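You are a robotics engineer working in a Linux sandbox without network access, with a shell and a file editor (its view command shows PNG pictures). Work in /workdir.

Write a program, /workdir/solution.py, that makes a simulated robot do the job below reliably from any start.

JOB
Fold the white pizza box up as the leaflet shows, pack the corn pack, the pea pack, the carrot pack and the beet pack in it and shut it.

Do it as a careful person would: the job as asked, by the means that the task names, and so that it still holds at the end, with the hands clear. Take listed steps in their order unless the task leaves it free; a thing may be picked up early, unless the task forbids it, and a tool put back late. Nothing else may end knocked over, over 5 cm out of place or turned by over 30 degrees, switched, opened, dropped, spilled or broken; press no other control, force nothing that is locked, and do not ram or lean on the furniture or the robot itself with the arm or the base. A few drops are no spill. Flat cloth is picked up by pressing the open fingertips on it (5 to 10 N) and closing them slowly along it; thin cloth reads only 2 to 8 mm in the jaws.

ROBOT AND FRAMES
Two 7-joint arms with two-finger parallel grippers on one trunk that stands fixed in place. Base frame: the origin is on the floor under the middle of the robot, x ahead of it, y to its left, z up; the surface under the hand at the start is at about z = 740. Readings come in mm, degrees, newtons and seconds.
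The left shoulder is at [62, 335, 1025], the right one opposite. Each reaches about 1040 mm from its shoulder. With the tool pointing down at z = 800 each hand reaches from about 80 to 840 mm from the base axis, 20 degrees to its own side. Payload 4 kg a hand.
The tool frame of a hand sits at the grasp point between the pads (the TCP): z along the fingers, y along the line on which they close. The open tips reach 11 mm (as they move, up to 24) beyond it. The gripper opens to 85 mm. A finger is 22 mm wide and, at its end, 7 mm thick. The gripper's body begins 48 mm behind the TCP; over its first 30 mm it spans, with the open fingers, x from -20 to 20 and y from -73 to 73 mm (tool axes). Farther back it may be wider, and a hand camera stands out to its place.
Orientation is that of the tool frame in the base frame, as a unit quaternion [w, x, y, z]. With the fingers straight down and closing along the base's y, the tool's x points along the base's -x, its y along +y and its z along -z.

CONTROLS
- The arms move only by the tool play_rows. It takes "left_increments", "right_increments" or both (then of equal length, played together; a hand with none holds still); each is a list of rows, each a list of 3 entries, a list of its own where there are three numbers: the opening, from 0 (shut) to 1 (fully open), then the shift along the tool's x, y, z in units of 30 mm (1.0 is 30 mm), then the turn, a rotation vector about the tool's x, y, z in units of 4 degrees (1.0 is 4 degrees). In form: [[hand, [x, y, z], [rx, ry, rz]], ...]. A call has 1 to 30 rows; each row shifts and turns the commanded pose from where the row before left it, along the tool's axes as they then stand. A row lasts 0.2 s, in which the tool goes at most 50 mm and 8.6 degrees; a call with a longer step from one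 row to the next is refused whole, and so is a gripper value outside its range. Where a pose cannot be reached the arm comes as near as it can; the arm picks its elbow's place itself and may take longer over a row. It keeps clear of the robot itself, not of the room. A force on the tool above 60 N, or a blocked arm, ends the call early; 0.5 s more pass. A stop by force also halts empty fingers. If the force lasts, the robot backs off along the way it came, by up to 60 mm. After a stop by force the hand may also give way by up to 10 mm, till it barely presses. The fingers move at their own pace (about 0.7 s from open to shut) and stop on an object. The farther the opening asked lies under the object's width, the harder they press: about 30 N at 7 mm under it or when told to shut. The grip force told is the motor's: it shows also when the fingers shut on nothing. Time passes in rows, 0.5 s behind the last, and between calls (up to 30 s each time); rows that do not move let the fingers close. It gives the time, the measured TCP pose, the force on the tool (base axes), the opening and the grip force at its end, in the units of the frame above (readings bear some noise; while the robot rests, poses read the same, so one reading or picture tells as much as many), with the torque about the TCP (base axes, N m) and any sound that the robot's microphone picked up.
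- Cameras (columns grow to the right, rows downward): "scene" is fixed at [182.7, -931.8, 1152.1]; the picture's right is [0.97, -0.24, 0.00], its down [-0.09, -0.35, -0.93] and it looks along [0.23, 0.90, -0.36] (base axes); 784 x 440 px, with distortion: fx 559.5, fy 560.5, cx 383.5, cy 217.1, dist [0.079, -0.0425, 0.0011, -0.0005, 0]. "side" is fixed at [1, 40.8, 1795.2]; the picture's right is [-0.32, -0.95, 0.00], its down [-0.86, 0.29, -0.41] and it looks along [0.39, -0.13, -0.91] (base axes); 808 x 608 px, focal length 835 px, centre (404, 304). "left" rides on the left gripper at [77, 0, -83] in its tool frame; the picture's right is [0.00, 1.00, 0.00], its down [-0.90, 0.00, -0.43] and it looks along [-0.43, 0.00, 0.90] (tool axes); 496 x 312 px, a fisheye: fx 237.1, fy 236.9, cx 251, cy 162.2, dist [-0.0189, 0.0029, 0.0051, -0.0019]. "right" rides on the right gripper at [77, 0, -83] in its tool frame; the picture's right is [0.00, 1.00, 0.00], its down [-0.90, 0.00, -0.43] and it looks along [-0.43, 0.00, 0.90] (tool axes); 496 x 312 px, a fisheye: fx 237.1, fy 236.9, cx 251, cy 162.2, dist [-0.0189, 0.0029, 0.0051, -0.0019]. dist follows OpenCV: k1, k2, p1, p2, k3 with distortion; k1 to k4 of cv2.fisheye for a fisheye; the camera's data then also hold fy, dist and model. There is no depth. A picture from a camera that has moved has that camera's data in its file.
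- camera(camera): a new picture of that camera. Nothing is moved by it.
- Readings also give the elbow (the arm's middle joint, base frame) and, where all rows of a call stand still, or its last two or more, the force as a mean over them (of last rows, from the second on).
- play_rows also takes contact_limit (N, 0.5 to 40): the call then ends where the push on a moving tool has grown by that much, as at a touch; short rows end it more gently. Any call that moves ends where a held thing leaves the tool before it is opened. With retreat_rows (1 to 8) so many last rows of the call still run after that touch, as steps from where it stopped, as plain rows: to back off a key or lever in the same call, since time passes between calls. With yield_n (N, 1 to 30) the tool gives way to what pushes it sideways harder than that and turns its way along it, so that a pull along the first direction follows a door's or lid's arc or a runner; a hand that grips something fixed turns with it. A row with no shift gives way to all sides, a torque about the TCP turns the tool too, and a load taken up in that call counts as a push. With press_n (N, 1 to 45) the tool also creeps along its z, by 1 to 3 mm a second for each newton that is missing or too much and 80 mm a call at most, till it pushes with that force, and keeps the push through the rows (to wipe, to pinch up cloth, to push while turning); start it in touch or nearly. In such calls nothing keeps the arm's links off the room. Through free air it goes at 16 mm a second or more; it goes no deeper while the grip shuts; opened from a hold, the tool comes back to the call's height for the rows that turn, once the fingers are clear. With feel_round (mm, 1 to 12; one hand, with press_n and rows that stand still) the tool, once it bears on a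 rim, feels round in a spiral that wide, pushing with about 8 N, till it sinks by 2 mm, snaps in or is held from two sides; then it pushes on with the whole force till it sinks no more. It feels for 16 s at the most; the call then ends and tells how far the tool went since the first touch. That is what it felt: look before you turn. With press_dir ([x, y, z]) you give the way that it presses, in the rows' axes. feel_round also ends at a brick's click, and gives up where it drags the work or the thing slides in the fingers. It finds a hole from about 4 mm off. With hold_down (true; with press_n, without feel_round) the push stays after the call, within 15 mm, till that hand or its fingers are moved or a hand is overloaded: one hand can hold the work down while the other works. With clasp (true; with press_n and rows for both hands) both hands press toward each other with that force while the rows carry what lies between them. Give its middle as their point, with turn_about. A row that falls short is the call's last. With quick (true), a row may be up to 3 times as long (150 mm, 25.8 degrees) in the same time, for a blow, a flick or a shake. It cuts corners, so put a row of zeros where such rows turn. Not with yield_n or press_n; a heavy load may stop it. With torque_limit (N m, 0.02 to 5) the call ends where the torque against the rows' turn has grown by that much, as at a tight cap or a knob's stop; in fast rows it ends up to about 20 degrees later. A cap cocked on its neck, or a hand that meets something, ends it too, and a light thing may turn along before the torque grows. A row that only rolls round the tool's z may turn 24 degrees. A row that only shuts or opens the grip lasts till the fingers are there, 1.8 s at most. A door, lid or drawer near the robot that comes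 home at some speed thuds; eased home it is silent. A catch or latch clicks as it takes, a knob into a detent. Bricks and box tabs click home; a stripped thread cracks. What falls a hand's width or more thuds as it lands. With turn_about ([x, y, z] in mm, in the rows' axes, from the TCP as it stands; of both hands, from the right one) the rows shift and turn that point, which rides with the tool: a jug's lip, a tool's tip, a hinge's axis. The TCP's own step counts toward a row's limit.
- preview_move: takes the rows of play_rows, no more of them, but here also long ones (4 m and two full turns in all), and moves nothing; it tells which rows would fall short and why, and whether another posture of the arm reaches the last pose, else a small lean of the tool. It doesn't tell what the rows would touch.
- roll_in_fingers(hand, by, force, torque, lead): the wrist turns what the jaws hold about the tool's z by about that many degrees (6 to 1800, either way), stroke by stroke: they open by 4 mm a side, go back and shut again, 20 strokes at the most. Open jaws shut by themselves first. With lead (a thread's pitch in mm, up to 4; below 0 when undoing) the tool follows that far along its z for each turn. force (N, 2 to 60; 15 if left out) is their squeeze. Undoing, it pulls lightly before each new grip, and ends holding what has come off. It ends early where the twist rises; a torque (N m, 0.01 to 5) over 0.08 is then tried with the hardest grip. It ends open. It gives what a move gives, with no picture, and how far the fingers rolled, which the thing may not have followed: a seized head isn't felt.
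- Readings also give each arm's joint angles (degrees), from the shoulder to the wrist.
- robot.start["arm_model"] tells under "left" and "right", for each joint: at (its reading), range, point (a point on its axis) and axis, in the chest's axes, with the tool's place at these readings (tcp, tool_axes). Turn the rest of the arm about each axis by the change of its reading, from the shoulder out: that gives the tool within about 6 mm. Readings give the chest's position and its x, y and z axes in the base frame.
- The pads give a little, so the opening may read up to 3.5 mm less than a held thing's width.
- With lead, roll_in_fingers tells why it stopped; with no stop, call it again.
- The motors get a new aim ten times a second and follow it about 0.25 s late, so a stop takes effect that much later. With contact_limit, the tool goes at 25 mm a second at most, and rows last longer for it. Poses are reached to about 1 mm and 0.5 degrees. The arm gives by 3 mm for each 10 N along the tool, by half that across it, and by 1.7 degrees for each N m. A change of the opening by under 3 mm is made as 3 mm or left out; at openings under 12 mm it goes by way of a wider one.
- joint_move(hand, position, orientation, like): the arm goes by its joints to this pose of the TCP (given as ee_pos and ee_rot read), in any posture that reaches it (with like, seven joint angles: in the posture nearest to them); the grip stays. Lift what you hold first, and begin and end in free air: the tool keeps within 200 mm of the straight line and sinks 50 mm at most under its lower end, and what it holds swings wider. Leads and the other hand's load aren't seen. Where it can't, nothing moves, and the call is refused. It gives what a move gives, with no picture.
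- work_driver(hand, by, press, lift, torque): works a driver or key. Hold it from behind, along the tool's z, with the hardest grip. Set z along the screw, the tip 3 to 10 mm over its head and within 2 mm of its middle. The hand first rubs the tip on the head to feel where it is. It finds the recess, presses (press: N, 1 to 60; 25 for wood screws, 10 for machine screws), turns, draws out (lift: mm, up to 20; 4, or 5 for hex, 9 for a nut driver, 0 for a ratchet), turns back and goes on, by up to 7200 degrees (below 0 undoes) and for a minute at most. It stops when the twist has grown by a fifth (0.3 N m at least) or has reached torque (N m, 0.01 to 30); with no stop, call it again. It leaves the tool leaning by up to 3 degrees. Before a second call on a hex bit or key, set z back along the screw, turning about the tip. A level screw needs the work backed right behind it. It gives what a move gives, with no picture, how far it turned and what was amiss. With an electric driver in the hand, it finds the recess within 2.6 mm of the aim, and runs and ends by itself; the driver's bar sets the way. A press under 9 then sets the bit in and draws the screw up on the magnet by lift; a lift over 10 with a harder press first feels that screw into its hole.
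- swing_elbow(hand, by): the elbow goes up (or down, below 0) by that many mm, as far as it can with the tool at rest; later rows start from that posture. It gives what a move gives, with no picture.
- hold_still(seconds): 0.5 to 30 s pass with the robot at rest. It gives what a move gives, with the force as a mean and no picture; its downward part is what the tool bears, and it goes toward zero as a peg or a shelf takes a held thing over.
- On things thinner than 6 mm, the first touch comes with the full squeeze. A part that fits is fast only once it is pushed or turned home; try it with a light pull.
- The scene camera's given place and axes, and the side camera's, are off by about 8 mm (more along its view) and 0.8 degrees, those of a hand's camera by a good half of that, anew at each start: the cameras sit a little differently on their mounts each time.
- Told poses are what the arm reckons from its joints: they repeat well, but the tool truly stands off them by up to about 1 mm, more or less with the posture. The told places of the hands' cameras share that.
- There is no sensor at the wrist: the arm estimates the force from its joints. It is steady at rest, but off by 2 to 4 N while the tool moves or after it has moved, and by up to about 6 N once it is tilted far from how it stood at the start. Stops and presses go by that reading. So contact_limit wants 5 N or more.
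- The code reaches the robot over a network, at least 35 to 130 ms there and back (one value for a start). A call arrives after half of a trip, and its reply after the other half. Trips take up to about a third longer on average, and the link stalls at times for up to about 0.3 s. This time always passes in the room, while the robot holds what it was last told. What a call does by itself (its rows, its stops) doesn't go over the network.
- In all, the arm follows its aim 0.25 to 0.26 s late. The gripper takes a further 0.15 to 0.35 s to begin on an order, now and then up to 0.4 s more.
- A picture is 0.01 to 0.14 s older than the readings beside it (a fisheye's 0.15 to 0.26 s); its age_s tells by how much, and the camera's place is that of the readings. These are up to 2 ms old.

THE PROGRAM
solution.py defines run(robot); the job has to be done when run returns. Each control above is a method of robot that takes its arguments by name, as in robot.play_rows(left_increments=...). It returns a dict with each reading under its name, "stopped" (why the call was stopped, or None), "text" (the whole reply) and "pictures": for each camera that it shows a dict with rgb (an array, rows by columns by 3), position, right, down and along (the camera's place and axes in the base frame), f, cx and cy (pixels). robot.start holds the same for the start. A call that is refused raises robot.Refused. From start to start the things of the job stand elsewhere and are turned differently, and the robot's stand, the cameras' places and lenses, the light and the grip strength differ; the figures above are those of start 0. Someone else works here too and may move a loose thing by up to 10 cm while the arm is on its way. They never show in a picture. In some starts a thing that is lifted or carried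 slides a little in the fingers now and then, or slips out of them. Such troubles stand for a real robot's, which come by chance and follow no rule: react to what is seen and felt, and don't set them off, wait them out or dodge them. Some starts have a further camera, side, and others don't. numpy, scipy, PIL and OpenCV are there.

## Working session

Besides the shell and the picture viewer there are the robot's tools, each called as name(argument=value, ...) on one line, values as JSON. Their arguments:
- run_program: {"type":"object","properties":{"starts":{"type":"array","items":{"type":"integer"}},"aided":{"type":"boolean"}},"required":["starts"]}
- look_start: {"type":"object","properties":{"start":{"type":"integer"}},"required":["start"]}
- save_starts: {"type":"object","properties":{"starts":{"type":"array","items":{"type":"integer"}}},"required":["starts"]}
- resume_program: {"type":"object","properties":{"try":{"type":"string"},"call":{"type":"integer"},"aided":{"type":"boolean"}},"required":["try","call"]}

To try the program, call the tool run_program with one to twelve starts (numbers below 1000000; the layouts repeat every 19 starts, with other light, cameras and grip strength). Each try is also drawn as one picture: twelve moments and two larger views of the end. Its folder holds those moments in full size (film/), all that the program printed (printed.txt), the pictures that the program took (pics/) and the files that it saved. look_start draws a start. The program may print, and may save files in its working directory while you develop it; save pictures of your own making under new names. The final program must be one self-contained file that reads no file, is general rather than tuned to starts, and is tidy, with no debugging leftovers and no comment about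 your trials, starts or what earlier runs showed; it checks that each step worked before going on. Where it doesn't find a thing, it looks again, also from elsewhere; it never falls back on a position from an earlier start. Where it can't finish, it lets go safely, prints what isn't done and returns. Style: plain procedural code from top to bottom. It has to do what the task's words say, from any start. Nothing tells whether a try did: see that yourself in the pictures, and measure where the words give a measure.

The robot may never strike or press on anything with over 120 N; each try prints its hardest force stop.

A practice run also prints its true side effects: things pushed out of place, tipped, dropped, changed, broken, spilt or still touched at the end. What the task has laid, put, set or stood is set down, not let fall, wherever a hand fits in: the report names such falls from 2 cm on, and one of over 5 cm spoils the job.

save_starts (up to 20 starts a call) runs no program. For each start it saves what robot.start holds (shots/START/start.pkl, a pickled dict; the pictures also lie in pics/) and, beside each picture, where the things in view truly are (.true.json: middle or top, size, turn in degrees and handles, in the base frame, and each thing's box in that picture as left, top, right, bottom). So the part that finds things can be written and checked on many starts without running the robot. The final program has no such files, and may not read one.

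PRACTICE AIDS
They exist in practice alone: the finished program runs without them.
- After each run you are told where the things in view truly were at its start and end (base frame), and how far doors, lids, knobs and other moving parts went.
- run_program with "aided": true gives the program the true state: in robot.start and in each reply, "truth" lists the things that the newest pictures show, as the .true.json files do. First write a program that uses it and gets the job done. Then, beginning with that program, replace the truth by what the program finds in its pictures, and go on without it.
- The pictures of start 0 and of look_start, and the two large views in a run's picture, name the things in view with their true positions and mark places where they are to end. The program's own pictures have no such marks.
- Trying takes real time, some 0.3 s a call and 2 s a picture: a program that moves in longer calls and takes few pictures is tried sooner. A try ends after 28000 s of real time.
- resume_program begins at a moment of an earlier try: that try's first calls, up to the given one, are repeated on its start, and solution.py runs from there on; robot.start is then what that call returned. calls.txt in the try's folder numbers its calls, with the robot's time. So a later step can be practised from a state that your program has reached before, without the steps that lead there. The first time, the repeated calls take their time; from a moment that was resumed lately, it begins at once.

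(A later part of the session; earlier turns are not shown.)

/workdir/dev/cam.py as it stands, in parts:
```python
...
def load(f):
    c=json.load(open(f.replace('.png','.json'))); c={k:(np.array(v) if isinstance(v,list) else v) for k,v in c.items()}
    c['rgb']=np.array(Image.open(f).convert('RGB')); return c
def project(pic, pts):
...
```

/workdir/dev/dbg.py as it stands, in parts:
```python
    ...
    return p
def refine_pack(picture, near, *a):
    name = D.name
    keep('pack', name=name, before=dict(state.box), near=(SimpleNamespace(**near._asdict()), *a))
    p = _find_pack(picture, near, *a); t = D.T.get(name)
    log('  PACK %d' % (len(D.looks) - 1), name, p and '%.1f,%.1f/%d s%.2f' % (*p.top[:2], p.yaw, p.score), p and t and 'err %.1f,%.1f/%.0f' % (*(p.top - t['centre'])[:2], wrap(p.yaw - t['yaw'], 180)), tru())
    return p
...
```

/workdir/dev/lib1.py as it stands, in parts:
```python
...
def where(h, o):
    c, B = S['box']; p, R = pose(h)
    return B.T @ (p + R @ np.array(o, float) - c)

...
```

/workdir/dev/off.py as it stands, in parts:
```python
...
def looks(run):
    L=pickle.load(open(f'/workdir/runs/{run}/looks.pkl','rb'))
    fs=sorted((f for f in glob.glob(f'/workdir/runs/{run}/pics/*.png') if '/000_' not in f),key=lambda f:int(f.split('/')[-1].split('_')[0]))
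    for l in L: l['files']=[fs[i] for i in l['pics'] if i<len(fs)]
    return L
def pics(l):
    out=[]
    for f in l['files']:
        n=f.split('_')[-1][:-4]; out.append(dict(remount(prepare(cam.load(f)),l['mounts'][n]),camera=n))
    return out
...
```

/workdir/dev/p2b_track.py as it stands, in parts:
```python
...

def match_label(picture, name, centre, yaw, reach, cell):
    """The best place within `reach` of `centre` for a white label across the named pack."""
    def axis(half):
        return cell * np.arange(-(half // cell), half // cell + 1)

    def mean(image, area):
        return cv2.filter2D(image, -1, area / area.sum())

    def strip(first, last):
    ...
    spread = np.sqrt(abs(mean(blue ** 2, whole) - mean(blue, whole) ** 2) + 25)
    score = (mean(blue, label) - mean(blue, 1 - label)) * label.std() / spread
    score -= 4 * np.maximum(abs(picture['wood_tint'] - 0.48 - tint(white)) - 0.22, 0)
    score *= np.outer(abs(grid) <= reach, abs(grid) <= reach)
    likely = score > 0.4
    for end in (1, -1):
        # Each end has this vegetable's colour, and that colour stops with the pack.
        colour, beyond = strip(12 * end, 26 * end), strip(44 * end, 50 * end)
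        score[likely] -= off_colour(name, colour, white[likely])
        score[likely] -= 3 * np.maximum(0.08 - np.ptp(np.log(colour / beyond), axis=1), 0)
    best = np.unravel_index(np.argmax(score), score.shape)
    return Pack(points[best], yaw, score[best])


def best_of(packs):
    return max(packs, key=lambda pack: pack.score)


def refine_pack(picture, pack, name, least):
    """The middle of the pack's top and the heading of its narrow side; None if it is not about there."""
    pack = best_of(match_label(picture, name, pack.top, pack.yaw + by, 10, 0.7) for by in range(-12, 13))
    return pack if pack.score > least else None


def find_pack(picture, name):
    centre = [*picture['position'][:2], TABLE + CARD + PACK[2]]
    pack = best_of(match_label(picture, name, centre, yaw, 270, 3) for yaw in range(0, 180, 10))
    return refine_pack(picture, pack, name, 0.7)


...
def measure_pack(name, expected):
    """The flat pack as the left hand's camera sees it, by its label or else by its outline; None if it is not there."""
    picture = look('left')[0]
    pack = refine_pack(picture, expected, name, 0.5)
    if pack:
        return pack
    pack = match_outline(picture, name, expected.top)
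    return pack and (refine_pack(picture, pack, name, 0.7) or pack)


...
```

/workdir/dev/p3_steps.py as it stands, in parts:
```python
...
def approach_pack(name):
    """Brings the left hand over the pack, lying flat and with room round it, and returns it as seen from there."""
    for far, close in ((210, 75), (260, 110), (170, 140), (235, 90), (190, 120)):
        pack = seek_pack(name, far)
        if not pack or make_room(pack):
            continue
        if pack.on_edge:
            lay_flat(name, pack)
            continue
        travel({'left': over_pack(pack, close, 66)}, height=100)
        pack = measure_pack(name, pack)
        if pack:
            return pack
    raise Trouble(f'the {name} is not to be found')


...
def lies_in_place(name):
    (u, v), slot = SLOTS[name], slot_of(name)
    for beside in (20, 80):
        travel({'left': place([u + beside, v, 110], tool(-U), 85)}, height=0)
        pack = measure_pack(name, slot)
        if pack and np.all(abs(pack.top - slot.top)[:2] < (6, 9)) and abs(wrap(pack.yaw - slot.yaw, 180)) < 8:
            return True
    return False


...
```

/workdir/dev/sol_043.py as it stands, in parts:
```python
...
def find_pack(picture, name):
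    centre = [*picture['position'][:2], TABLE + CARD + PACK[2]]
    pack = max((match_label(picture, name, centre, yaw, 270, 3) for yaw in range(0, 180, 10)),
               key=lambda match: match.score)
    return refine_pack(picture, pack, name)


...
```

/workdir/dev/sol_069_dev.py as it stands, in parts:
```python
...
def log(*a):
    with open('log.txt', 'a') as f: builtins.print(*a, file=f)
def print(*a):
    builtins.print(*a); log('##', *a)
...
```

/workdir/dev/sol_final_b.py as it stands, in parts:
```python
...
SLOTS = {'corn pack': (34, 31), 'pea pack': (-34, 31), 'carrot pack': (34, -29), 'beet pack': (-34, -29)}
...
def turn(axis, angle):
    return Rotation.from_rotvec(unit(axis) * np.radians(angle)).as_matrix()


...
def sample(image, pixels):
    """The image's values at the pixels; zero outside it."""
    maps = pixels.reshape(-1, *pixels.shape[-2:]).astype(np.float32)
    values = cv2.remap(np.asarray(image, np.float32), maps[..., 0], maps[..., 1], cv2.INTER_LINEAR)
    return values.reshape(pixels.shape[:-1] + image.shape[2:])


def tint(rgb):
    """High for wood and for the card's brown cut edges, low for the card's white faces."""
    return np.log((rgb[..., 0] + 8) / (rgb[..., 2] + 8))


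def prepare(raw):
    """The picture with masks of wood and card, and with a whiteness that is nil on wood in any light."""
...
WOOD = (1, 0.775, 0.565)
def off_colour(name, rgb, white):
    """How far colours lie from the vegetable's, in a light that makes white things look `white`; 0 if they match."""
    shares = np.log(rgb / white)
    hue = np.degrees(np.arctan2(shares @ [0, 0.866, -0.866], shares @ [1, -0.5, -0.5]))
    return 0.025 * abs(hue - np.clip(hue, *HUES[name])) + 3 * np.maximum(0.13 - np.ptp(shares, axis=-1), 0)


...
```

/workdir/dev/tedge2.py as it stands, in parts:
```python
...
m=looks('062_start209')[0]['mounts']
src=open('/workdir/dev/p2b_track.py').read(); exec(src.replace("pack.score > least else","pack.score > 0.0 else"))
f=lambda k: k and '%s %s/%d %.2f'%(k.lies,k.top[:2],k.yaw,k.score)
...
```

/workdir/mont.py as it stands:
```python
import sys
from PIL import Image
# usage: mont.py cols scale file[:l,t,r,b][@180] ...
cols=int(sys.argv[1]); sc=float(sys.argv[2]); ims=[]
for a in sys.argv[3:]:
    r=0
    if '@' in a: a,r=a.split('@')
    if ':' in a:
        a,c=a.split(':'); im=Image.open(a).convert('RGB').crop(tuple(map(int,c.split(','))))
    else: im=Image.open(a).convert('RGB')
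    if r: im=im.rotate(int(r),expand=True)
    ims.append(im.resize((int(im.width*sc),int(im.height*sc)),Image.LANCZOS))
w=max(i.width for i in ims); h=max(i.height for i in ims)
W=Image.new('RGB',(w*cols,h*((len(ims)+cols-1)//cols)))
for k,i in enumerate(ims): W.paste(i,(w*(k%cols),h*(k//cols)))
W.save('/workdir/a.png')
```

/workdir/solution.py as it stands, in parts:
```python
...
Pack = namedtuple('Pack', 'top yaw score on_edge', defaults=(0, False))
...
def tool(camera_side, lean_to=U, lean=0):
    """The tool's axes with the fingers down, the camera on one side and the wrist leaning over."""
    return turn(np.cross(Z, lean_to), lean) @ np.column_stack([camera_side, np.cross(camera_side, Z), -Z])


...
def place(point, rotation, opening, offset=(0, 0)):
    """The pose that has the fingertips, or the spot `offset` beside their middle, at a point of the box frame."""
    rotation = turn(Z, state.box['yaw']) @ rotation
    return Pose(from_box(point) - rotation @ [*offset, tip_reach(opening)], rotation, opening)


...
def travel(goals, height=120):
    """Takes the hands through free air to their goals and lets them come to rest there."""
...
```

View /workdir/a.png

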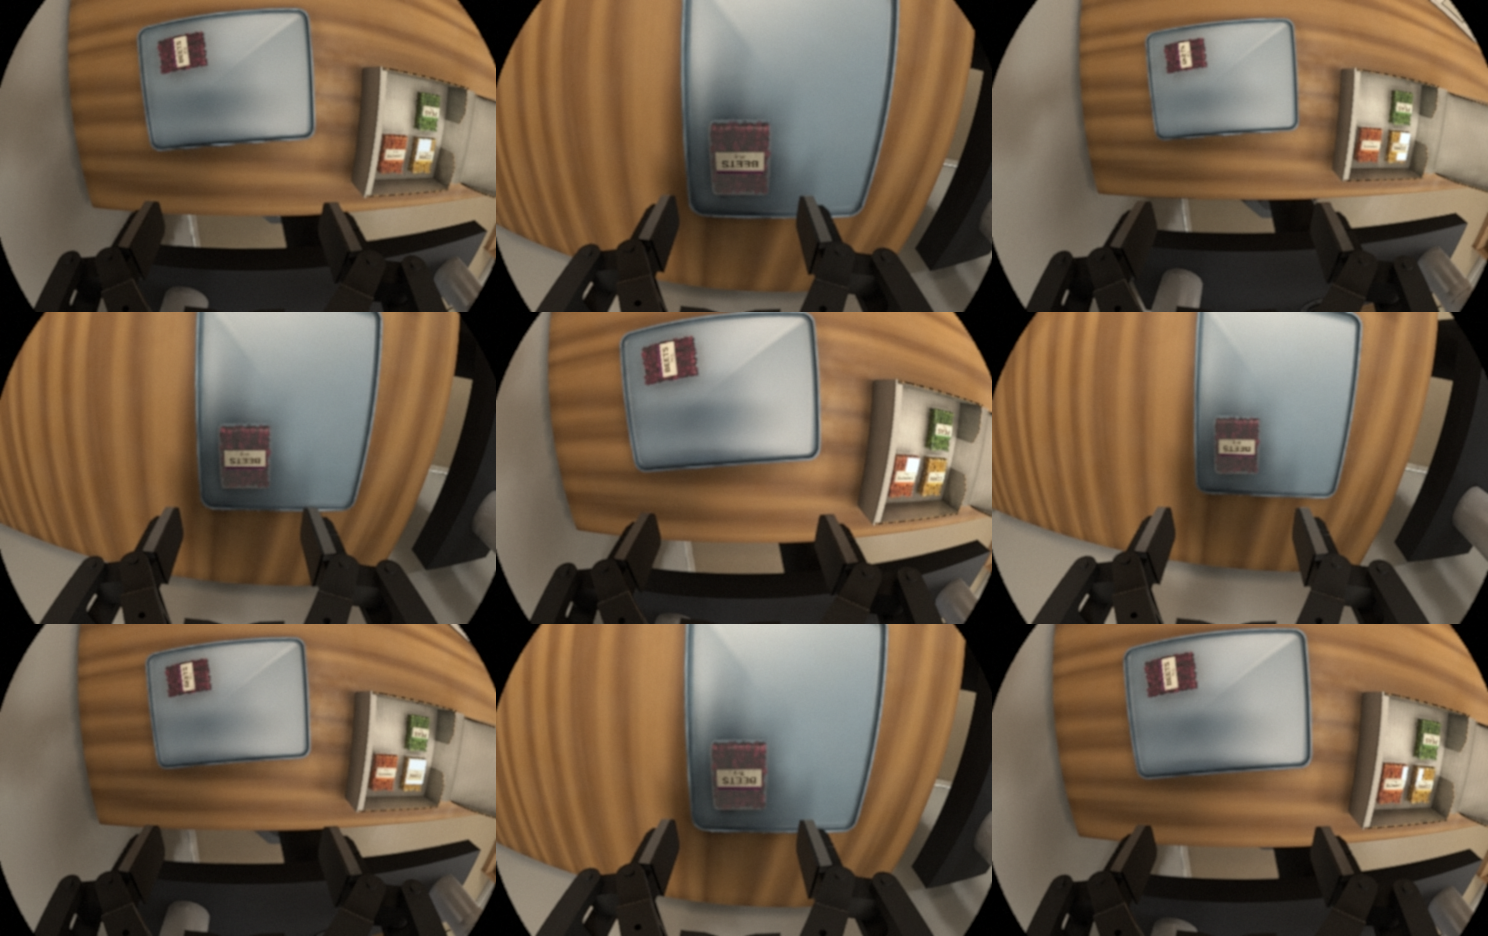

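```bash
cd /workdir && cat dev/cam.py | head -30; cat > /tmp/b.py <<'E'
exec(open('/workdir/dev/off.py').read())
P='/workdir/runs/073_start236/pics/%d_left.png'
ld=lambda n: prepare(cam.load(P%n))
name='beet pack'
def terms(picture,name,centre,yaw,reach=10,cell=0.7):
    def axis(half): return cell * np.arange(-(half // cell), half // cell + 1)
    def mean(image, area): return cv2.filter2D(image, -1, area / area.sum())
    grid = axis(reach + 50)
    points = np.dstack(np.meshgrid(grid, grid, 0)) @ turn(Z, yaw).T + centre
    flat = sample(picture['rgb'], project(picture, points)) + 1
    label = np.outer(np.clip(4.5 - abs(axis(26)) / 2, 0, 1), np.clip(9.5 - abs(axis(21)) / 2, 0, 1))
    white, whole = mean(flat, label), np.ones_like(label)
    blue = cv2.morphologyEx(flat[..., 2], cv2.MORPH_CLOSE, np.ones((int(4 // cell) | 1,) * 2))
    spread = np.sqrt(abs(mean(blue ** 2, whole) - mean(blue, whole) ** 2) + 25)
    score = (mean(blue, label) - mean(blue, 1 - label)) * label.std() / spread
    score *= np.outer(abs(grid) <= reach, abs(grid) <= reach)
    b=np.unravel_index(np.argmax(score), score.shape)
    strip=lambda first,last: mean(flat, np.outer((axis(50) - first) * (axis(50) - last) <= 0, np.ones_like(axis(19))))[b]
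    out='corr %.2f white %s dt %.2f'%(score[b],white[b].round(),picture['wood_tint']-tint(white[b]))
    for end in (1,-1):
        c,y=strip(12*end,26*end),strip(44*end,50*end)
        sh=np.log(c/white[b]); hue=np.degrees(np.arctan2(sh @ [0, 0.866, -0.866], sh @ [1, -0.5, -0.5]))
        out+=' | %s hue %.0f sat %.2f off %.2f bey %.2f'%(c.round(),hue,np.ptp(sh),off_colour(name,c,white[b]),np.ptp(np.log(c/y)))
    return out
if __name__=='__main__':
  for n in (560,562,564,566,568,570,572,575,577,579):
    p=ld(n); print(n,terms(p,name,np.array([516,277,760.8]),6), (np.median(p['rgb'][p['wood']],axis=0)/WOOD).round())
E
python3 /tmp/b.py
```

```text
import json, numpy as np, cv2
from PIL import Image
def load(f):
    c=json.load(open(f.replace('.png','.json'))); c={k:(np.array(v) if isinstance(v,list) else v) for k,v in c.items()}
    c['rgb']=np.array(Image.open(f).convert('RGB')); return c
def project(pic, pts):
    d=np.asarray(pts,float)-pic['position']
    x,y,z=d@pic['right'],d@pic['down'],d@pic['along']
    k=pic.get('dist')
    if pic.get('model')=='fisheye':
        r=np.hypot(x,y)+1e-9; t=np.arctan2(r,z)
        s=t*(1+k[0]*t**2+k[1]*t**4+k[2]*t**6+k[3]*t**8)/r
        a,b=x*s,y*s
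    else:
        a,b=x/z,y/z
        if k is not None:
            r2=a*a+b*b; s=1+k[0]*r2+k[1]*r2**2+k[4]*r2**3
            a,b=a*s+2*k[2]*a*b+k[3]*(r2+2*a*a), b*s+k[2]*(r2+2*b*b)+2*k[3]*a*b
    return np.stack([pic['f']*a+pic['cx'],pic.get('fy',pic['f'])*b+pic['cy']],-1)
560 corr 0.86 white [180. 161. 136.] dt 0.49 | [77. 52. 52.] hue -37 sat 0.30 off 0.00 bey 0.46 | [80. 54. 54.] hue -36 sat 0.29 off 0.00 bey 0.41 [129. 118.  99.]
562 corr 0.80 white [122. 110.  92.] dt 0.54 | [66. 55. 53.] hue -92 sat 0.13 off 0.79 bey 0.34 | [74. 59. 57.] hue -68 sat 0.16 off 0.19 bey 0.37 [132. 119.  97.]
564 corr 0.85 white [192. 172. 145.] dt 0.46 | [81. 55. 55.] hue -38 sat 0.29 off 0.00 bey 0.43 | [88. 59. 59.] hue -36 sat 0.29 off 0.00 bey 0.41 [141. 131. 113.]
566 corr 0.81 white [133. 120.  99.] dt 0.53 | [67. 56. 54.] hue -88 sat 0.14 off 0.71 bey 0.35 | [78. 60. 59.] hue -62 sat 0.17 off 0.06 bey 0.37 [133. 120.  97.]
568 corr 0.86 white [200. 178. 150.] dt 0.50 | [87. 58. 58.] hue -37 sat 0.28 off 0.00 bey 0.44 | [90. 59. 59.] hue -35 sat 0.30 off 0.00 bey 0.42 [137. 124. 105.]
570 corr 0.81 white [143. 128. 107.] dt 0.53 | [72. 60. 58.] hue -90 sat 0.14 off 0.76 bey 0.33 | [82. 64. 62.] hue -67 sat 0.16 off 0.19 bey 0.35 [141. 128. 105.]
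572 corr 0.85 white [181. 160. 135.] dt 0.47 | [77. 52. 52.] hue -38 sat 0.27 off 0.00 bey 0.42 | [82. 55. 54.] hue -36 sat 0.29 off 0.00 bey 0.41 [133. 121. 104.]
575 corr 0.79 white [129. 116.  97.] dt 0.53 | [70. 60. 57.] hue -95 sat 0.14 off 0.88 bey 0.33 | [81. 63. 62.] hue -68 sat 0.16 off 0.19 bey 0.36 [141. 128. 104.]
577 corr 0.86 white [193. 171. 144.] dt 0.49 | [82. 55. 55.] hue -38 sat 0.27 off 0.00 bey 0.43 | [87. 57. 57.] hue -36 sat 0.30 off 0.00 bey 0.41 [134. 122. 102.]
579 corr 0.79 white [128. 115.  95.] dt 0.52 | [67. 56. 54.] hue -94 sat 0.15 off 0.86 bey 0.34 | [77. 60. 59.] hue -67 sat 0.17 off 0.18 bey 0.36 [134. 121.  99.]
```

```bash
cd /workdir && cat > /tmp/c.py <<'E'
exec(open('/workdir/dev/off.py').read())
import os,sys,json
cv2.setNumThreads(1)
def maps(picture,centre,yaw,reach,cell):
    def axis(half): return cell * np.arange(-(half // cell), half // cell + 1)
    def mean(image, area): return cv2.filter2D(image, -1, area / area.sum())
    grid = axis(reach + 50)
    points = np.dstack(np.meshgrid(grid, grid, 0)) @ turn(Z, yaw).T + centre
    flat = sample(picture['rgb'], project(picture, points)) + 1
    label = np.outer(np.clip(4.5 - abs(axis(26)) / 2, 0, 1), np.clip(9.5 - abs(axis(21)) / 2, 0, 1))
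    white, whole = mean(flat, label), np.ones_like(label)
    blue = cv2.morphologyEx(flat[..., 2], cv2.MORPH_CLOSE, np.ones((int(4 // cell) | 1,) * 2))
    spread = np.sqrt(abs(mean(blue ** 2, whole) - mean(blue, whole) ** 2) + 25)
    corr = (mean(blue, label) - mean(blue, 1 - label)) * label.std() / spread
    score = corr- 4 * np.maximum(abs(picture['wood_tint'] - 0.48 - tint(white)) - 0.22, 0)
    score *= np.outer(abs(grid) <= reach, abs(grid) <= reach)
    likely=score>0.3
    strip=lambda first,last: mean(flat, np.outer((axis(50) - first) * (axis(50) - last) <= 0, np.ones_like(axis(19))))[likely]
    s=score[likely]; off={n:0 for n in SLOTS}
    for end in (1,-1):
        c,y=strip(12*end,26*end),strip(44*end,50*end)
        s=s-3 * np.maximum(0.08 - np.ptp(np.log(c / y), axis=1), 0)
        for n in SLOTS: off[n]=off[n]+off_colour(n,c,white[likely])
    return points[likely][:,:2],s,np.array(list(off.values()))
res=[]
runs=[r for r in sorted(os.listdir('/workdir/runs')) if r.startswith(('058','069','070','073'))][int(sys.argv[1])::2]
for run in runs:
    fs={int(f.split('/')[-1].split('_')[0]):f for f in glob.glob(f'/workdir/runs/{run}/pics/*.png')}
    for n in sorted(fs):
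        if n<300 or 'left' not in fs[n] or 'right' in fs.get(n+1,''): continue
        c=cam.load(fs[n])
        tx=-0.9*c['down']-0.43*c['along']; tz=-0.43*c['down']+0.9*c['along']
        tcp=c['position']-77*tx+83*tz
        if tcp[2]>740+150: continue
        inbox=tcp[1]<40
        centre=tcp+tz*(760.8-tcp[2])/tz[2]+(20*U if inbox else 0)
        yaw=np.degrees(np.arctan2(tx[1],tx[0]))+90
        p=prepare(c)
        res.append((run,n,inbox,centre[:2],*maps(p,centre,yaw,130,1.4)))
pickle.dump(res,open('/tmp/c%s.pkl'%sys.argv[1],'wb'))
E
(python3 /tmp/c.py 0 & python3 /tmp/c.py 1; wait)
cat > /tmp/d.py <<'E'
import pickle,numpy as np
R=pickle.load(open('/tmp/c0.pkl','rb'))+pickle.load(open('/tmp/c1.pkl','rb')); print(len(R))
for w in (1,0.5,0.25,0.2,0.15,0.1,0):
    pos=[];neg=[]
    for run,n,inbox,c,P,s,off in R:
        near=np.linalg.norm(P-c,axis=1)<14
        sc=s-w*off.min(0)
        pos.append((round(float(sc[near].max()),2) if near.any() else 0,run[-3:],n,'B'*int(inbox)))
        real=P[(s-off.min(0)>0.55)|(near&(s>0.5))][::3]
        d=np.linalg.norm(P[:,None]-real[None],axis=2).min(1) if len(real) else np.full(len(P),99)
        far=(d>25)&~near
        if far.any():
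            k=np.argmax(np.where(far,sc,-9)); neg.append((round(float(sc[k]),2),run[-3:],n,tuple(int(x) for x in P[k])))
    pos.sort(); neg.sort(reverse=True)
    print('w',w,'missed',sum(p[0]<0.5 for p in pos),'false',sum(p[0]>0.5 for p in neg))
    if w in (1,0.2): print('  low',[p for p in pos if p[1]!='236'][:10],[p for p in pos if p[1]=='236'][:2]); print('  high',neg[:10])
E
python3 /tmp/d.py
```

```text
496
w 1 missed 28 false 6
  low [(-0.3, '233', 503, ''), (0, '211', 635, ''), (0, '213', 473, ''), (0.3, '233', 499, ''), (0.31, '219', 528, ''), (0.37, '233', 483, ''), (0.41, '208', 526, ''), (0.48, '214', 486, ''), (0.48, '233', 516, 'B'), (0.48, '233', 529, 'B')] [(-0.28, '236', 605, ''), (-0.2, '236', 579, '')]
  high [(0.57, '239', 482, (375, 111)), (0.56, '216', 476, (336, 261)), (0.55, '240', 504, (384, 112)), (0.54, '209', 477, (428, 141)), (0.54, '208', 510, (480, 152)), (0.51, '227', 562, (489, 149)), (0.5, '231', 460, (412, 164)), (0.49, '221', 521, (452, -11)), (0.48, '208', 492, (422, 195)), (0.46, '231', 476, (411, 164))]
w 0.5 missed 24 false 10
w 0.25 missed 6 false 29
w 0.2 missed 5 false 47
  low [(0, '211', 635, ''), (0, '213', 473, ''), (0.26, '233', 503, ''), (0.43, '219', 528, ''), (0.49, '214', 438, ''), (0.52, '200', 481, ''), (0.52, '233', 483, ''), (0.54, '208', 492, ''), (0.54, '208', 526, ''), (0.54, '227', 544, '')] [(0.55, '236', 605, ''), (0.57, '236', 575, '')]
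  high [(0.72, '233', 525, (462, -10)), (0.7, '240', 504, (384, 112)), (0.7, '227', 562, (489, 149)), (0.7, '216', 476, (337, 263)), (0.7, '208', 510, (480, 152)), (0.65, '235', 484, (332, 263)), (0.64, '241', 481, (359, 267)), (0.64, '217', 559, (336, 25)), (0.6, '233', 467, (407, 311)), (0.58, '239', 482, (374, 111))]
w 0.15 missed 5 false 88
w 0.1 missed 5 false 129
w 0 missed 4 false 243
```

```bash
cd /workdir && r=runs; python3 mont.py 3 0.9 $r/073_start233/pics/{483,499,503,516,529,525}_left.png $r/070_start219/pics/528_left.png $r/058_start208/pics/526_left.png $r/069_start214/pics/486_left.png
```

```text
(no output)
```

View /workdir/a.png

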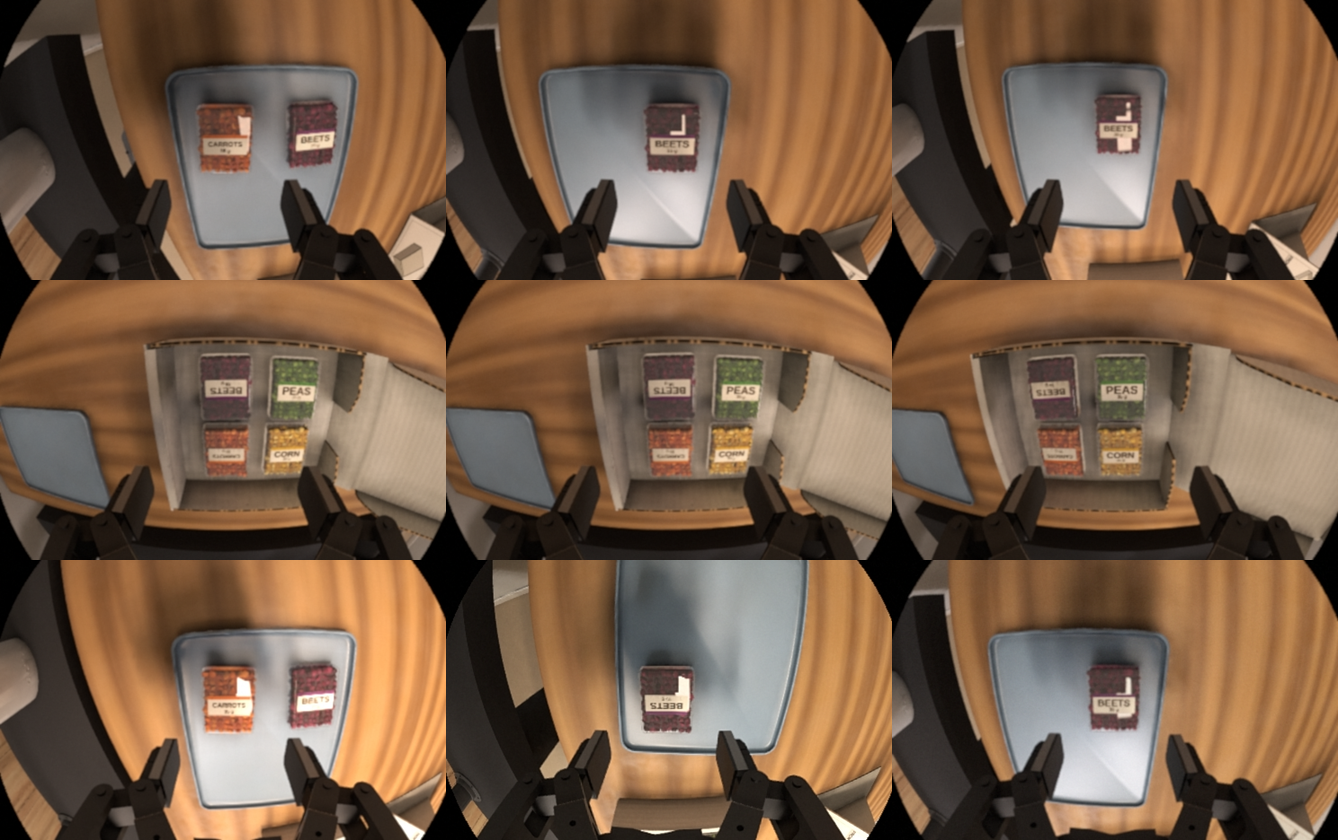

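```bash
cd /workdir && python3 - <<'E'
def sub(f,*pairs):
    s=open(f).read()
    for old,new in pairs:
        assert s.count(old)==1,old
        s=s.replace(old,new)
    open(f,'w').write(s)
sub('dev/p2b_track.py',
("def match_label(picture, name, centre, yaw, reach, cell):","def match_label(picture, name, centre, yaw, reach, cell, colour_weight=1):"),
("score[likely] -= off_colour(name, colour, white[likely])","score[likely] -= colour_weight * off_colour(name, colour, white[likely])"),
('''def refine_pack(picture, pack, name, least):
    """The middle of the pack's top and the heading of its narrow side; None if it is not about there."""
    pack = best_of(match_label(picture, name, pack.top, pack.yaw + by, 10, 0.7) for by in range(-12, 13))
''','''def refine_pack(picture, pack, name, known=False):
    """The middle of the pack's top and the heading of its narrow side; None if it is not about there.

    Where it is `known` which pack this is, its colour counts for less, as a sheen on the film can wash that out.
    """
    least, weight = (0.5, 0.2) if known else (0.7, 1)
    pack = best_of(match_label(picture, name, pack.top, pack.yaw + by, 10, 0.7, weight) for by in range(-12, 13))
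'''),
("    return refine_pack(picture, pack, name, 0.7)\n","    return refine_pack(picture, pack, name)\n"),
("refine_pack(picture, expected, name, 0.5)","refine_pack(picture, expected, name, known=True)"),
("(refine_pack(picture, pack, name, 0.7) or pack)","(refine_pack(picture, pack, name) or pack)"))
sub('dev/p3_steps.py',
('''and returns it as seen from there."""
    for far''','''and returns it as seen from there.

    Where glare spoils the close view, two views from afar that agree will do.
    """
    earlier = None
    for far'''),
('''        pack = measure_pack(name, pack)
        if pack:
            return pack
    raise''','''        closer = measure_pack(name, pack)
        if closer or (earlier and np.linalg.norm(pack.top - earlier.top) < 4):
            return closer or pack
        earlier = pack
    raise'''),
('''    for beside in (20, 80):
        travel({'left': place([u + beside, v, 110], tool(-U), 85)}, height=0)
''','''    for view in ([u + 20, v, 110], [u + 80, v, 110], [u + 40, v - 60, 170]):
        travel({'left': place(view, tool(-U), 85)}, height=0)
'''))
sub('dev/dbg.py',("def refine_pack(picture, near, *a):\n","def refine_pack(picture, near, *a, **k):\n    a += tuple(k.values())\n"))
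E
./mk final; awk 'length>120' solution.py
cat > /tmp/e.py <<'E'
exec(open('/workdir/dev/off.py').read())
import os,sys
cv2.setNumThreads(1)
out=[]
for run in [r for r in sorted(os.listdir('/workdir/runs')) if r.startswith(('043','049','058','069'))][int(sys.argv[1])::2]:
    try: L=looks(run)
    except Exception as e: continue
    for i,l in enumerate(L):
        if l['kind']!='pack' or not l.get('near'): continue
        near=l['near'][0]
        if not hasattr(near,'top'): continue
        name=next((a for a in l['near'] if isinstance(a,str)),l['name'])
        p=pics(dict(l,files=l['files'][-1:]))[0]
        if p['position'][2]>740+235: continue
        r=[best_of(match_label(p,name,near.top,near.yaw+by,10,0.7,w) for by in range(-12,13,1)) for w in (1,0.2)]
        out.append((run[-3:],i,name[:4],round(float(np.linalg.norm(r[0].top-r[1].top)),1),round(r[0].yaw-r[1].yaw),round(float(r[0].score),2),round(float(r[1].score),2),[round(float(np.linalg.norm(x.top-near.top)),1) for x in r],[round(x.yaw-near.yaw) for x in r]))
print(len(out),[o for o in out if o[3]>1.1 or abs(o[4])>1 or o[6]<0.55])
if sys.argv[1]=='0':
  for n in (562,566,570,575,579,605):
    print(n,refine_pack(prepare(cam.load('/workdir/runs/073_start236/pics/%d_left.png'%n)),Pack(np.array([516,277,760.8]),6),'beet pack',known=True))
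E
(python3 /tmp/e.py 0 & python3 /tmp/e.py 1; wait)
```

```text
1270 solution.py
140 [('211', 83, 'beet', 0.0, 0, 0.0, 0.0, [84.1, 84.1], [-12, -12]), ('213', 52, 'corn', 0.0, 0, -0.0, -0.0, [84.1, 84.1], [-12, -12])]
562 Pack(top=array([521.29, 274.12, 760.8 ]), yaw=7, score=np.float64(0.6040239254128725), on_edge=False)
566 Pack(top=array([521.29, 274.12, 760.8 ]), yaw=7, score=np.float64(0.662080814426292), on_edge=False)
570 Pack(top=array([521.2 , 274.82, 760.8 ]), yaw=7, score=np.float64(0.6321180380103258), on_edge=False)
575 Pack(top=array([521.2 , 274.82, 760.8 ]), yaw=7, score=np.float64(0.5778388176994637), on_edge=False)
579 Pack(top=array([521.2 , 274.82, 760.8 ]), yaw=7, score=np.float64(0.5813675832472295), on_edge=False)
605 Pack(top=array([521.24, 274.03, 760.8 ]), yaw=6, score=np.float64(0.5571496393938548), on_edge=False)
154 [('113', 73, 'beet', 0.0, 0, -0.0, -0.0, [84.1, 84.1], [-12, -12]), ('119', 46, 'corn', 4.1, -10, 0.4, 0.49, [5.6, 1.6], [-9, 1]), ('119', 54, 'carr', 4.0, 7, 0.4, 0.55, [4.0, 1.6], [8, 1]), ('119', 58, 'beet', 4.4, 6, 0.4, 0.51, [4.7, 1.0], [6, 0]), ('125', 72, 'carr', 0.0, 0, -0.0, -0.0, [84.1, 84.1], [-12, -12]), ('200', 56, 'carr', 0.0, 2, 0.52, 0.53, [1.4, 1.4], [3, 1]), ('208', 65, 'beet', 2.8, 11, 0.48, 0.56, [3.5, 1.4], [12, 1]), ('214', 46, 'corn', 0.0, 0, 0.51, 0.51, [0.7, 0.7], [1, 1]), ('214', 58, 'beet', 0.0, 2, 0.51, 0.58, [0.7, 0.7], [1, -1])]
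```

```bash
cd /workdir && cp solution.py dev/sol_final_c.py; n=$(./lg 213 'seek_pack' | head -1 | cut -d' ' -f1); echo $n; ./rs 069_start213 $n "global measure_pack
real = measure_pack
measure_pack = lambda name, expected: real(name, expected) if measured('left').position[2] > TABLE + 170 else None
for name in ('corn pack', 'beet pack', 'carrot pack'):
    put_pack_in(name); print('in', name)
let_go()"
```

```text
440
1365 solution.py
```

resume_program(try="069_start213", call=440, aided=false)

```text
start 213: the program ran to its end; ended at 861 s after 67 calls; force stops 0; side effects: none; picture: runs/074_start213/film.png
truly, at the start (base frame, mm): white pizza box middle [426.0, -132.0, 741.0], turned -169.0 degrees; corn pack middle [408.0, 160.0, 753.0], turned 21.0 degrees; white pizza box inside top [426.0, -133.0, 743.0], turned -169.0 degrees; pea pack middle [482.0, 185.0, 753.0], turned 16.0 degrees; carrot pack middle [378.0, 252.0, 753.0], turned 14.0 degrees; beet pack middle [452.0, 276.0, 753.0], turned 20.0 degrees; white pizza box left side middle [530.0, -112.0, 741.0], turned to -0.0 degrees (shut 90.0, open 0.0); white pizza box left back ear middle [551.0, -221.0, 741.0], turned to 0.0 degrees (shut 90.0, open 0.0); box folding leaflet middle [732.0, -222.0, 873.0], turned -95.0 degrees; white pizza box back wall middle [447.0, -241.0, 741.0], turned to -0.0 degrees (shut 90.0, open 0.0); white pizza box left front ear middle [509.0, -1.0, 741.0], turned to -0.0 degrees (shut 90.0, open 0.0); white pizza box front wall middle [405.0, -22.0, 741.0], turned to -0.0 degrees (shut 90.0, open 0.0); pack tray middle [430.0, 218.0, 745.0], turned 18.0 degrees; white pizza box left lid wing middle [562.0, -331.0, 741.0], turned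 to 0.0 degrees (shut 90.0, open 0.0); white pizza box right side middle [321.0, -152.0, 741.0], turned to 0.0 degrees (shut 90.0, open 0.0); white pizza box wall top middle [399.0, 6.0, 741.0], turned to -0.0 degrees (shut 90.0, open 0.0)
truly, at the end (base frame, mm): white pizza box middle [421.0, -43.0, 741.0], turned -180.0 degrees; corn pack middle [386.0, -77.0, 752.0], turned 90.0 degrees; white pizza box inside top [421.0, -45.0, 743.0], turned -180.0 degrees; pea pack middle [482.0, 184.0, 753.0], turned 17.0 degrees; carrot pack middle [385.0, -14.0, 752.0], turned 91.0 degrees; beet pack middle [454.0, -13.0, 752.0], turned 90.0 degrees; white pizza box lid flap middle [422.0, -290.0, 899.0], turned to 55.6 degrees (shut 90.0, open 0.0); white pizza box wall top middle [421.0, 41.0, 792.0], turned to 86.3 degrees (shut 90.0, open 0.0); white pizza box right front ear middle [369.0, 40.0, 767.0], turned to 89.6 degrees (shut 90.0, open 0.0); white pizza box inner wall middle [421.0, 37.0, 767.0], turned to 92.9 degrees (shut 90.0, open 0.0); white pizza box front wall middle [421.0, 44.0, 767.0], turned to 89.4 degrees (shut 90.0, open 0.0); white pizza box right side middle [340.0, -43.0, 767.0], turned to 89.7 degrees (shut 90.0, open 0.0); white pizza box left front ear middle [473.0, 41.0, 767.0], turned to 89.6 degrees (shut 90.0, open 0.0); white pizza box lid middle [422.0, -230.0, 826.0], turned to -0.2 degrees (shut 90.0, open 0.0); white pizza box right lid wing middle [347.0, -221.0, 843.0], turned to 96.9 degrees (shut 90.0, open 0.0); white pizza box left lid wing middle [497.0, -220.0, 843.0], turned to 96.1 degrees (shut 90.0, open 0.0)
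truly, parts that move: white pizza box left side turns from 90 (shut) to 0 (open) degrees: -0 at the start, -0 to 141.5 on the way, 89.7 at the end; white pizza box left back ear turns from 90 (shut) to 0 (open) degrees: 0 at the start, -14.5 to 157.6 on the way, 88.5 at the end; white pizza box back wall turns from 90 (shut) to 0 (open) degrees: -0 at the start, -1.1 to 90.5 on the way, 40.3 at the end; white pizza box left front ear turns from 90 (shut) to 0 (open) degrees: -0 at the start, -14.5 to 156 on the way, 89.6 at the end; white pizza box front wall turns from 90 (shut) to 0 (open) degrees: -0 at the start, -0 to 91.5 on the way, 89.4 at the end; white pizza box left lid wing turns from 90 (shut) to 0 (open) degrees: 0 at the start, 0 to 160.9 on the way, 96.1 at the end; white pizza box right side turns from 90 (shut) to 0 (open) degrees: 0 at the start, 0 to 141.8 on the way, 89.7 at the end; white pizza box wall top turns from 90 (shut) to 0 (open) degrees: -0 at the start, -0 to 95.1 on the way, 86.3 at the end
in corn pack
in beet pack
in carrot pack
```

```bash
cd /workdir && ./lg 213 'PACK|##|lies_in|STOP|reach' | cut -c1-110; ./mk final; cmp solution.py dev/sol_final_c.py && echo same
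```

```text
  PACK 0 corn pack 409.2,159.7/22 s0.79 None 
  PACK 1 corn pack 419.8,187.2/22 s0.83 None 
  PACK 2 corn pack 419.6,187.7/22 s0.83 None 
451 759s carry_in:10 L tip 0,-230,22 F 3,1,2 w66.4  STOP stopped in row 10 (left hand): the force on the tool 
453 763s carry_in:10 L tip 1,-229,16 F 2,0,0 w54.3  STOP stopped in row 9 (left hand): the force on the tool c
459 773s carry_in:22 L tip 34,31,15 F 0,0,-2 w47.2  STOP stopped in row 14 (left hand): the force on the tool 
462 777s lies_in_place:3 L tip 54,32,110 F 1,0,-1 w85.3  
463 779s lies_in_place:3 L tip 114,30,111 F 1,0,-0 w85.3  
464 781s lies_in_place:3 L tip 74,-29,170 F 1,2,-1 w85.3  
  PACK 4 corn pack 387.9,-73.3/272 s0.81 None 
## in corn pack
  PACK 5 beet pack 452.2,275.1/20 s0.86 None 
  PACK 6 beet pack 452.1,275.7/20 s0.86 None 
482 815s lies_in_place:3 L tip -15,-29,110 F 0,1,-1 w85.3  
483 816s lies_in_place:3 L tip 46,-29,110 F 1,1,-1 w85.3  
484 818s lies_in_place:3 L tip 7,-89,170 F 1,0,-1 w85.3  
  PACK 8 beet pack 454.9,-11.7/270 s0.82 None 
## in beet pack
  PACK 9 carrot pack 378.2,250.2/14 s0.78 None 
  PACK 10 carrot pack 377.8,250.3/15 s0.79 None 
502 854s lies_in_place:3 L tip 54,-29,110 F 1,-0,1 w85.3  
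503 856s lies_in_place:3 L tip 114,-29,110 F 1,2,-1 w85.3  
504 858s lies_in_place:3 L tip 74,-89,171 F 1,-0,-1 w85.3  
  PACK 12 carrot pack 387.3,-13.6/271 s0.86 None 
## in carrot pack
1270 solution.py
same
```

run_program(starts=[236,243,244,245,246,247,248,249,250,251,252,253], aided=false)

```text
start 236: the program ran to its end; ended at 982 s after 603 calls; force stops 0; side effects: none; picture: runs/075_start236/film.png
truly, at the start (base frame, mm): white pizza box middle [462.0, -112.0, 741.0], turned 147.0 degrees; corn pack middle [445.0, 175.0, 753.0], turned 7.0 degrees; white pizza box inside top [461.0, -113.0, 743.0], turned 147.0 degrees; pea pack middle [523.0, 181.0, 753.0], turned 2.0 degrees; carrot pack middle [438.0, 271.0, 753.0], turned 0.0 degrees; beet pack middle [516.0, 277.0, 753.0], turned 6.0 degrees; white pizza box front wall middle [522.0, -18.0, 741.0], turned to -0.0 degrees (shut 90.0, open 0.0); white pizza box right side middle [372.0, -54.0, 741.0], turned to 0.0 degrees (shut 90.0, open 0.0); white pizza box right front ear middle [433.0, 41.0, 741.0], turned to -0.0 degrees (shut 90.0, open 0.0); white pizza box wall top middle [538.0, 6.0, 741.0], turned to -0.0 degrees (shut 90.0, open 0.0); pack tray middle [480.0, 226.0, 745.0], turned 4.0 degrees; white pizza box inner wall middle [553.0, 30.0, 741.0], turned to 0.0 degrees (shut 90.0, open 0.0); white pizza box left side middle [551.0, -169.0, 741.0], turned to -0.0 degrees (shut 90.0, open 0.0); white pizza box left front ear middle [612.0, -75.0, 741.0], turned to -0.0 degrees (shut 90.0, open 0.0); white pizza box back wall middle [401.0, -205.0, 741.0], turned to -0.0 degrees (shut 90.0, open 0.0); white pizza box right back ear middle [312.0,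 -147.0, 741.0], turned to 0.0 degrees (shut 90.0, open 0.0)
truly, at the end (base frame, mm): white pizza box middle [421.0, -40.0, 741.0], turned 180.0 degrees; corn pack middle [386.0, -73.0, 752.0], turned 90.0 degrees; white pizza box inside top [421.0, -42.0, 743.0], turned 180.0 degrees; pea pack middle [455.0, -75.0, 752.0], turned 91.0 degrees; carrot pack middle [385.0, -10.0, 752.0], turned 90.0 degrees; beet pack middle [453.0, -11.0, 752.0], turned 90.0 degrees; white pizza box wall top middle [421.0, 43.0, 792.0], turned to 87.5 degrees (shut 90.0, open 0.0); white pizza box lid middle [421.0, -47.0, 789.0], turned to 94.2 degrees (shut 90.0, open 0.0); white pizza box inner wall middle [421.0, 39.0, 767.0], turned to 91.7 degrees (shut 90.0, open 0.0); white pizza box front wall middle [421.0, 47.0, 767.0], turned to 89.4 degrees (shut 90.0, open 0.0); white pizza box lid flap middle [421.0, 35.0, 766.0], turned to 85.5 degrees (shut 90.0, open 0.0); white pizza box right front ear middle [369.0, 43.0, 767.0], turned to 89.6 degrees (shut 90.0, open 0.0); white pizza box left front ear middle [473.0, 43.0, 767.0], turned to 89.6 degrees (shut 90.0, open 0.0); white pizza box right lid wing middle [346.0, -45.0, 769.0], turned to 95.2 degrees (shut 90.0, open 0.0); white pizza box right side middle [339.0, -40.0, 767.0], turned to 89.8 degrees (shut 90.0, open 0.0); white pizza box left lid wing middle [496.0, -45.0, 769.0], turned to 97.0 degrees (shut 90.0, open 0.0)
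truly, parts that move: white pizza box front wall turns from 90 (shut) to 0 (open) degrees: -0 at the start, -0 to 91.4 on the way, 89.4 at the end; white pizza box right side turns from 90 (shut) to 0 (open) degrees: 0 at the start, 0 to 142.7 on the way, 89.8 at the end; white pizza box right front ear turns from 90 (shut) to 0 (open) degrees: -0 at the start, -18.4 to 157.8 on the way, 89.6 at the end; white pizza box wall top turns from 90 (shut) to 0 (open) degrees: -0 at the start, -0 to 95.3 on the way, 87.5 at the end; white pizza box inner wall turns from 90 (shut) to 0 (open) degrees: 0 at the start, 0 to 121 on the way, 91.7 at the end; white pizza box left side turns from 90 (shut) to 0 (open) degrees: -0 at the start, -0 to 141.2 on the way, 89.7 at the end; white pizza box left front ear turns from 90 (shut) to 0 (open) degrees: -0 at the start, -13.8 to 155.8 on the way, 89.6 at the end; white pizza box back wall turns from 90 (shut) to 0 (open) degrees: -0 at the start, -1.9 to 90.5 on the way, 87.6 at the end
The box is folded, packed and shut.

start 243: the program ran to its end; ended at 865 s after 525 calls; force stops 0; side effects: none; picture: runs/075_start243/film.png
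truly, at the start (base frame, mm): white pizza box middle [423.0, -194.0, 741.0], turned 179.0 degrees; corn pack middle [437.0, 90.0, 753.0], turned 93.0 degrees; white pizza box inside top [423.0, -196.0, 743.0], turned 179.0 degrees; pea pack middle [437.0, 168.0, 753.0], turned 88.0 degrees; carrot pack middle [341.0, 90.0, 753.0], turned 86.0 degrees; beet pack middle [341.0, 168.0, 753.0], turned 92.0 degrees; white pizza box left side middle [530.0, -196.0, 741.0], turned to -0.0 degrees (shut 90.0, open 0.0); white pizza box left back ear middle [528.0, -307.0, 741.0], turned to 0.0 degrees (shut 90.0, open 0.0); white pizza box back wall middle [421.0, -306.0, 741.0], turned to -0.0 degrees (shut 90.0, open 0.0); box folding leaflet middle [705.0, -169.0, 873.0], turned -96.0 degrees; white pizza box left front ear middle [531.0, -83.0, 741.0], turned to -0.0 degrees (shut 90.0, open 0.0); white pizza box front wall middle [425.0, -82.0, 741.0], turned to -0.0 degrees (shut 90.0, open 0.0); white pizza box right side middle [316.0, -192.0, 741.0], turned to -0.0 degrees (shut 90.0, open 0.0); white pizza box left lid wing middle [516.0, -417.0, 741.0], turned to 0.0 degrees (shut 90.0, open 0.0); white pizza box right back ear middle [315.0, -304.0, 741.0], turned to 0.0 degrees (shut 90.0, open 0.0); white pizza box lid middle [420.0, -412.0, 741.0], turned to 0.0 degrees (shut 90.0, open 0.0)
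truly, at the end (base frame, mm): white pizza box middle [421.0, -68.0, 741.0], turned -180.0 degrees; corn pack middle [386.0, -102.0, 752.0], turned 91.0 degrees; white pizza box inside top [421.0, -70.0, 743.0], turned -180.0 degrees; pea pack middle [455.0, -101.0, 752.0], turned 91.0 degrees; carrot pack middle [386.0, -39.0, 752.0], turned 91.0 degrees; beet pack middle [454.0, -37.0, 752.0], turned 91.0 degrees; white pizza box wall top middle [420.0, 15.0, 792.0], turned to 86.1 degrees (shut 90.0, open 0.0); white pizza box lid middle [421.0, -75.0, 789.0], turned to 94.2 degrees (shut 90.0, open 0.0); white pizza box inner wall middle [420.0, 12.0, 767.0], turned to 93.0 degrees (shut 90.0, open 0.0); white pizza box front wall middle [420.0, 19.0, 767.0], turned to 89.4 degrees (shut 90.0, open 0.0); white pizza box lid flap middle [420.0, 7.0, 766.0], turned to 85.6 degrees (shut 90.0, open 0.0); white pizza box right front ear middle [368.0, 15.0, 767.0], turned to 89.6 degrees (shut 90.0, open 0.0); white pizza box left front ear middle [472.0, 16.0, 767.0], turned to 89.6 degrees (shut 90.0, open 0.0); white pizza box right lid wing middle [345.0, -73.0, 770.0], turned to 95.0 degrees (shut 90.0, open 0.0); white pizza box right side middle [339.0, -69.0, 767.0], turned to 89.7 degrees (shut 90.0, open 0.0); white pizza box left lid wing middle [495.0, -72.0, 770.0], turned to 96.7 degrees (shut 90.0, open 0.0)
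truly, parts that move: white pizza box left side turns from 90 (shut) to 0 (open) degrees: -0 at the start, -0 to 142.4 on the way, 89.7 at the end; white pizza box left back ear turns from 90 (shut) to 0 (open) degrees: 0 at the start, -17.6 to 157.6 on the way, 89.4 at the end; white pizza box back wall turns from 90 (shut) to 0 (open) degrees: -0 at the start, -0.4 to 90.6 on the way, 87.6 at the end; white pizza box left front ear turns from 90 (shut) to 0 (open) degrees: -0 at the start, -17.6 to 156.3 on the way, 89.6 at the end; white pizza box front wall turns from 90 (shut) to 0 (open) degrees: -0 at the start, -0 to 91.3 on the way, 89.4 at the end; white pizza box right side turns from 90 (shut) to 0 (open) degrees: -0 at the start, -0 to 140.9 on the way, 89.7 at the end; white pizza box left lid wing turns from 90 (shut) to 0 (open) degrees: 0 at the start, 0 to 162.9 on the way, 96.7 at the end; white pizza box right back ear turns from 90 (shut) to 0 (open) degrees: 0 at the start, -13.2 to 158.6 on the way, 89.4 at the end
The box is folded, packed and shut.

start 244: the program ran to its end; ended at 947 s after 604 calls; force stops 0; side effects: none; picture: runs/075_start244/film.png
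truly, at the start (base frame, mm): white pizza box middle [458.0, -164.0, 741.0], turned 172.0 degrees; corn pack middle [475.0, 138.0, 753.0], turned 93.0 degrees; white pizza box inside top [458.0, -166.0, 743.0], turned 172.0 degrees; pea pack middle [475.0, 216.0, 753.0], turned 88.0 degrees; carrot pack middle [379.0, 138.0, 753.0], turned 86.0 degrees; beet pack middle [379.0, 216.0, 753.0], turned 92.0 degrees; box folding leaflet middle [698.0, -111.0, 873.0], turned -91.0 degrees; white pizza box left side middle [564.0, -179.0, 741.0], turned to -0.0 degrees (shut 90.0, open 0.0); white pizza box left front ear middle [579.0, -67.0, 741.0], turned to -0.0 degrees (shut 90.0, open 0.0); white pizza box front wall middle [473.0, -53.0, 741.0], turned to -0.0 degrees (shut 90.0, open 0.0); white pizza box wall top middle [477.0, -25.0, 741.0], turned to -0.0 degrees (shut 90.0, open 0.0); white pizza box left back ear middle [548.0, -289.0, 741.0], turned to 0.0 degrees (shut 90.0, open 0.0); white pizza box back wall middle [443.0, -275.0, 741.0], turned to -0.0 degrees (shut 90.0, open 0.0); white pizza box inner wall middle [481.0, 2.0, 741.0], turned to -0.0 degrees (shut 90.0, open 0.0); white pizza box right side middle [352.0, -150.0, 741.0], turned to -0.0 degrees (shut 90.0, open 0.0); white pizza box right front ear middle [368.0, -38.0, 741.0], turned to -0.0 degrees (shut 90.0, open 0.0)
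truly, at the end (base frame, mm): white pizza box middle [426.0, -41.0, 741.0], turned -179.0 degrees; corn pack middle [392.0, -75.0, 752.0], turned 92.0 degrees; white pizza box inside top [426.0, -43.0, 743.0], turned -179.0 degrees; pea pack middle [461.0, -75.0, 752.0], turned 92.0 degrees; carrot pack middle [391.0, -12.0, 752.0], turned 91.0 degrees; beet pack middle [459.0, -11.0, 752.0], turned 91.0 degrees; white pizza box wall top middle [424.0, 42.0, 792.0], turned to 89.1 degrees (shut 90.0, open 0.0); white pizza box lid middle [426.0, -48.0, 788.0], turned to 94.5 degrees (shut 90.0, open 0.0); white pizza box inner wall middle [425.0, 38.0, 767.0], turned to 90.0 degrees (shut 90.0, open 0.0); white pizza box front wall middle [424.0, 46.0, 767.0], turned to 89.4 degrees (shut 90.0, open 0.0); white pizza box right front ear middle [372.0, 41.0, 767.0], turned to 89.6 degrees (shut 90.0, open 0.0); white pizza box lid flap middle [425.0, 34.0, 765.0], turned to 85.3 degrees (shut 90.0, open 0.0); white pizza box left front ear middle [477.0, 43.0, 767.0], turned to 89.6 degrees (shut 90.0, open 0.0); white pizza box right lid wing middle [351.0, -47.0, 769.0], turned to 96.1 degrees (shut 90.0, open 0.0); white pizza box right side middle [345.0, -43.0, 767.0], turned to 89.7 degrees (shut 90.0, open 0.0); white pizza box left lid wing middle [501.0, -44.0, 769.0], turned to 95.8 degrees (shut 90.0, open 0.0)
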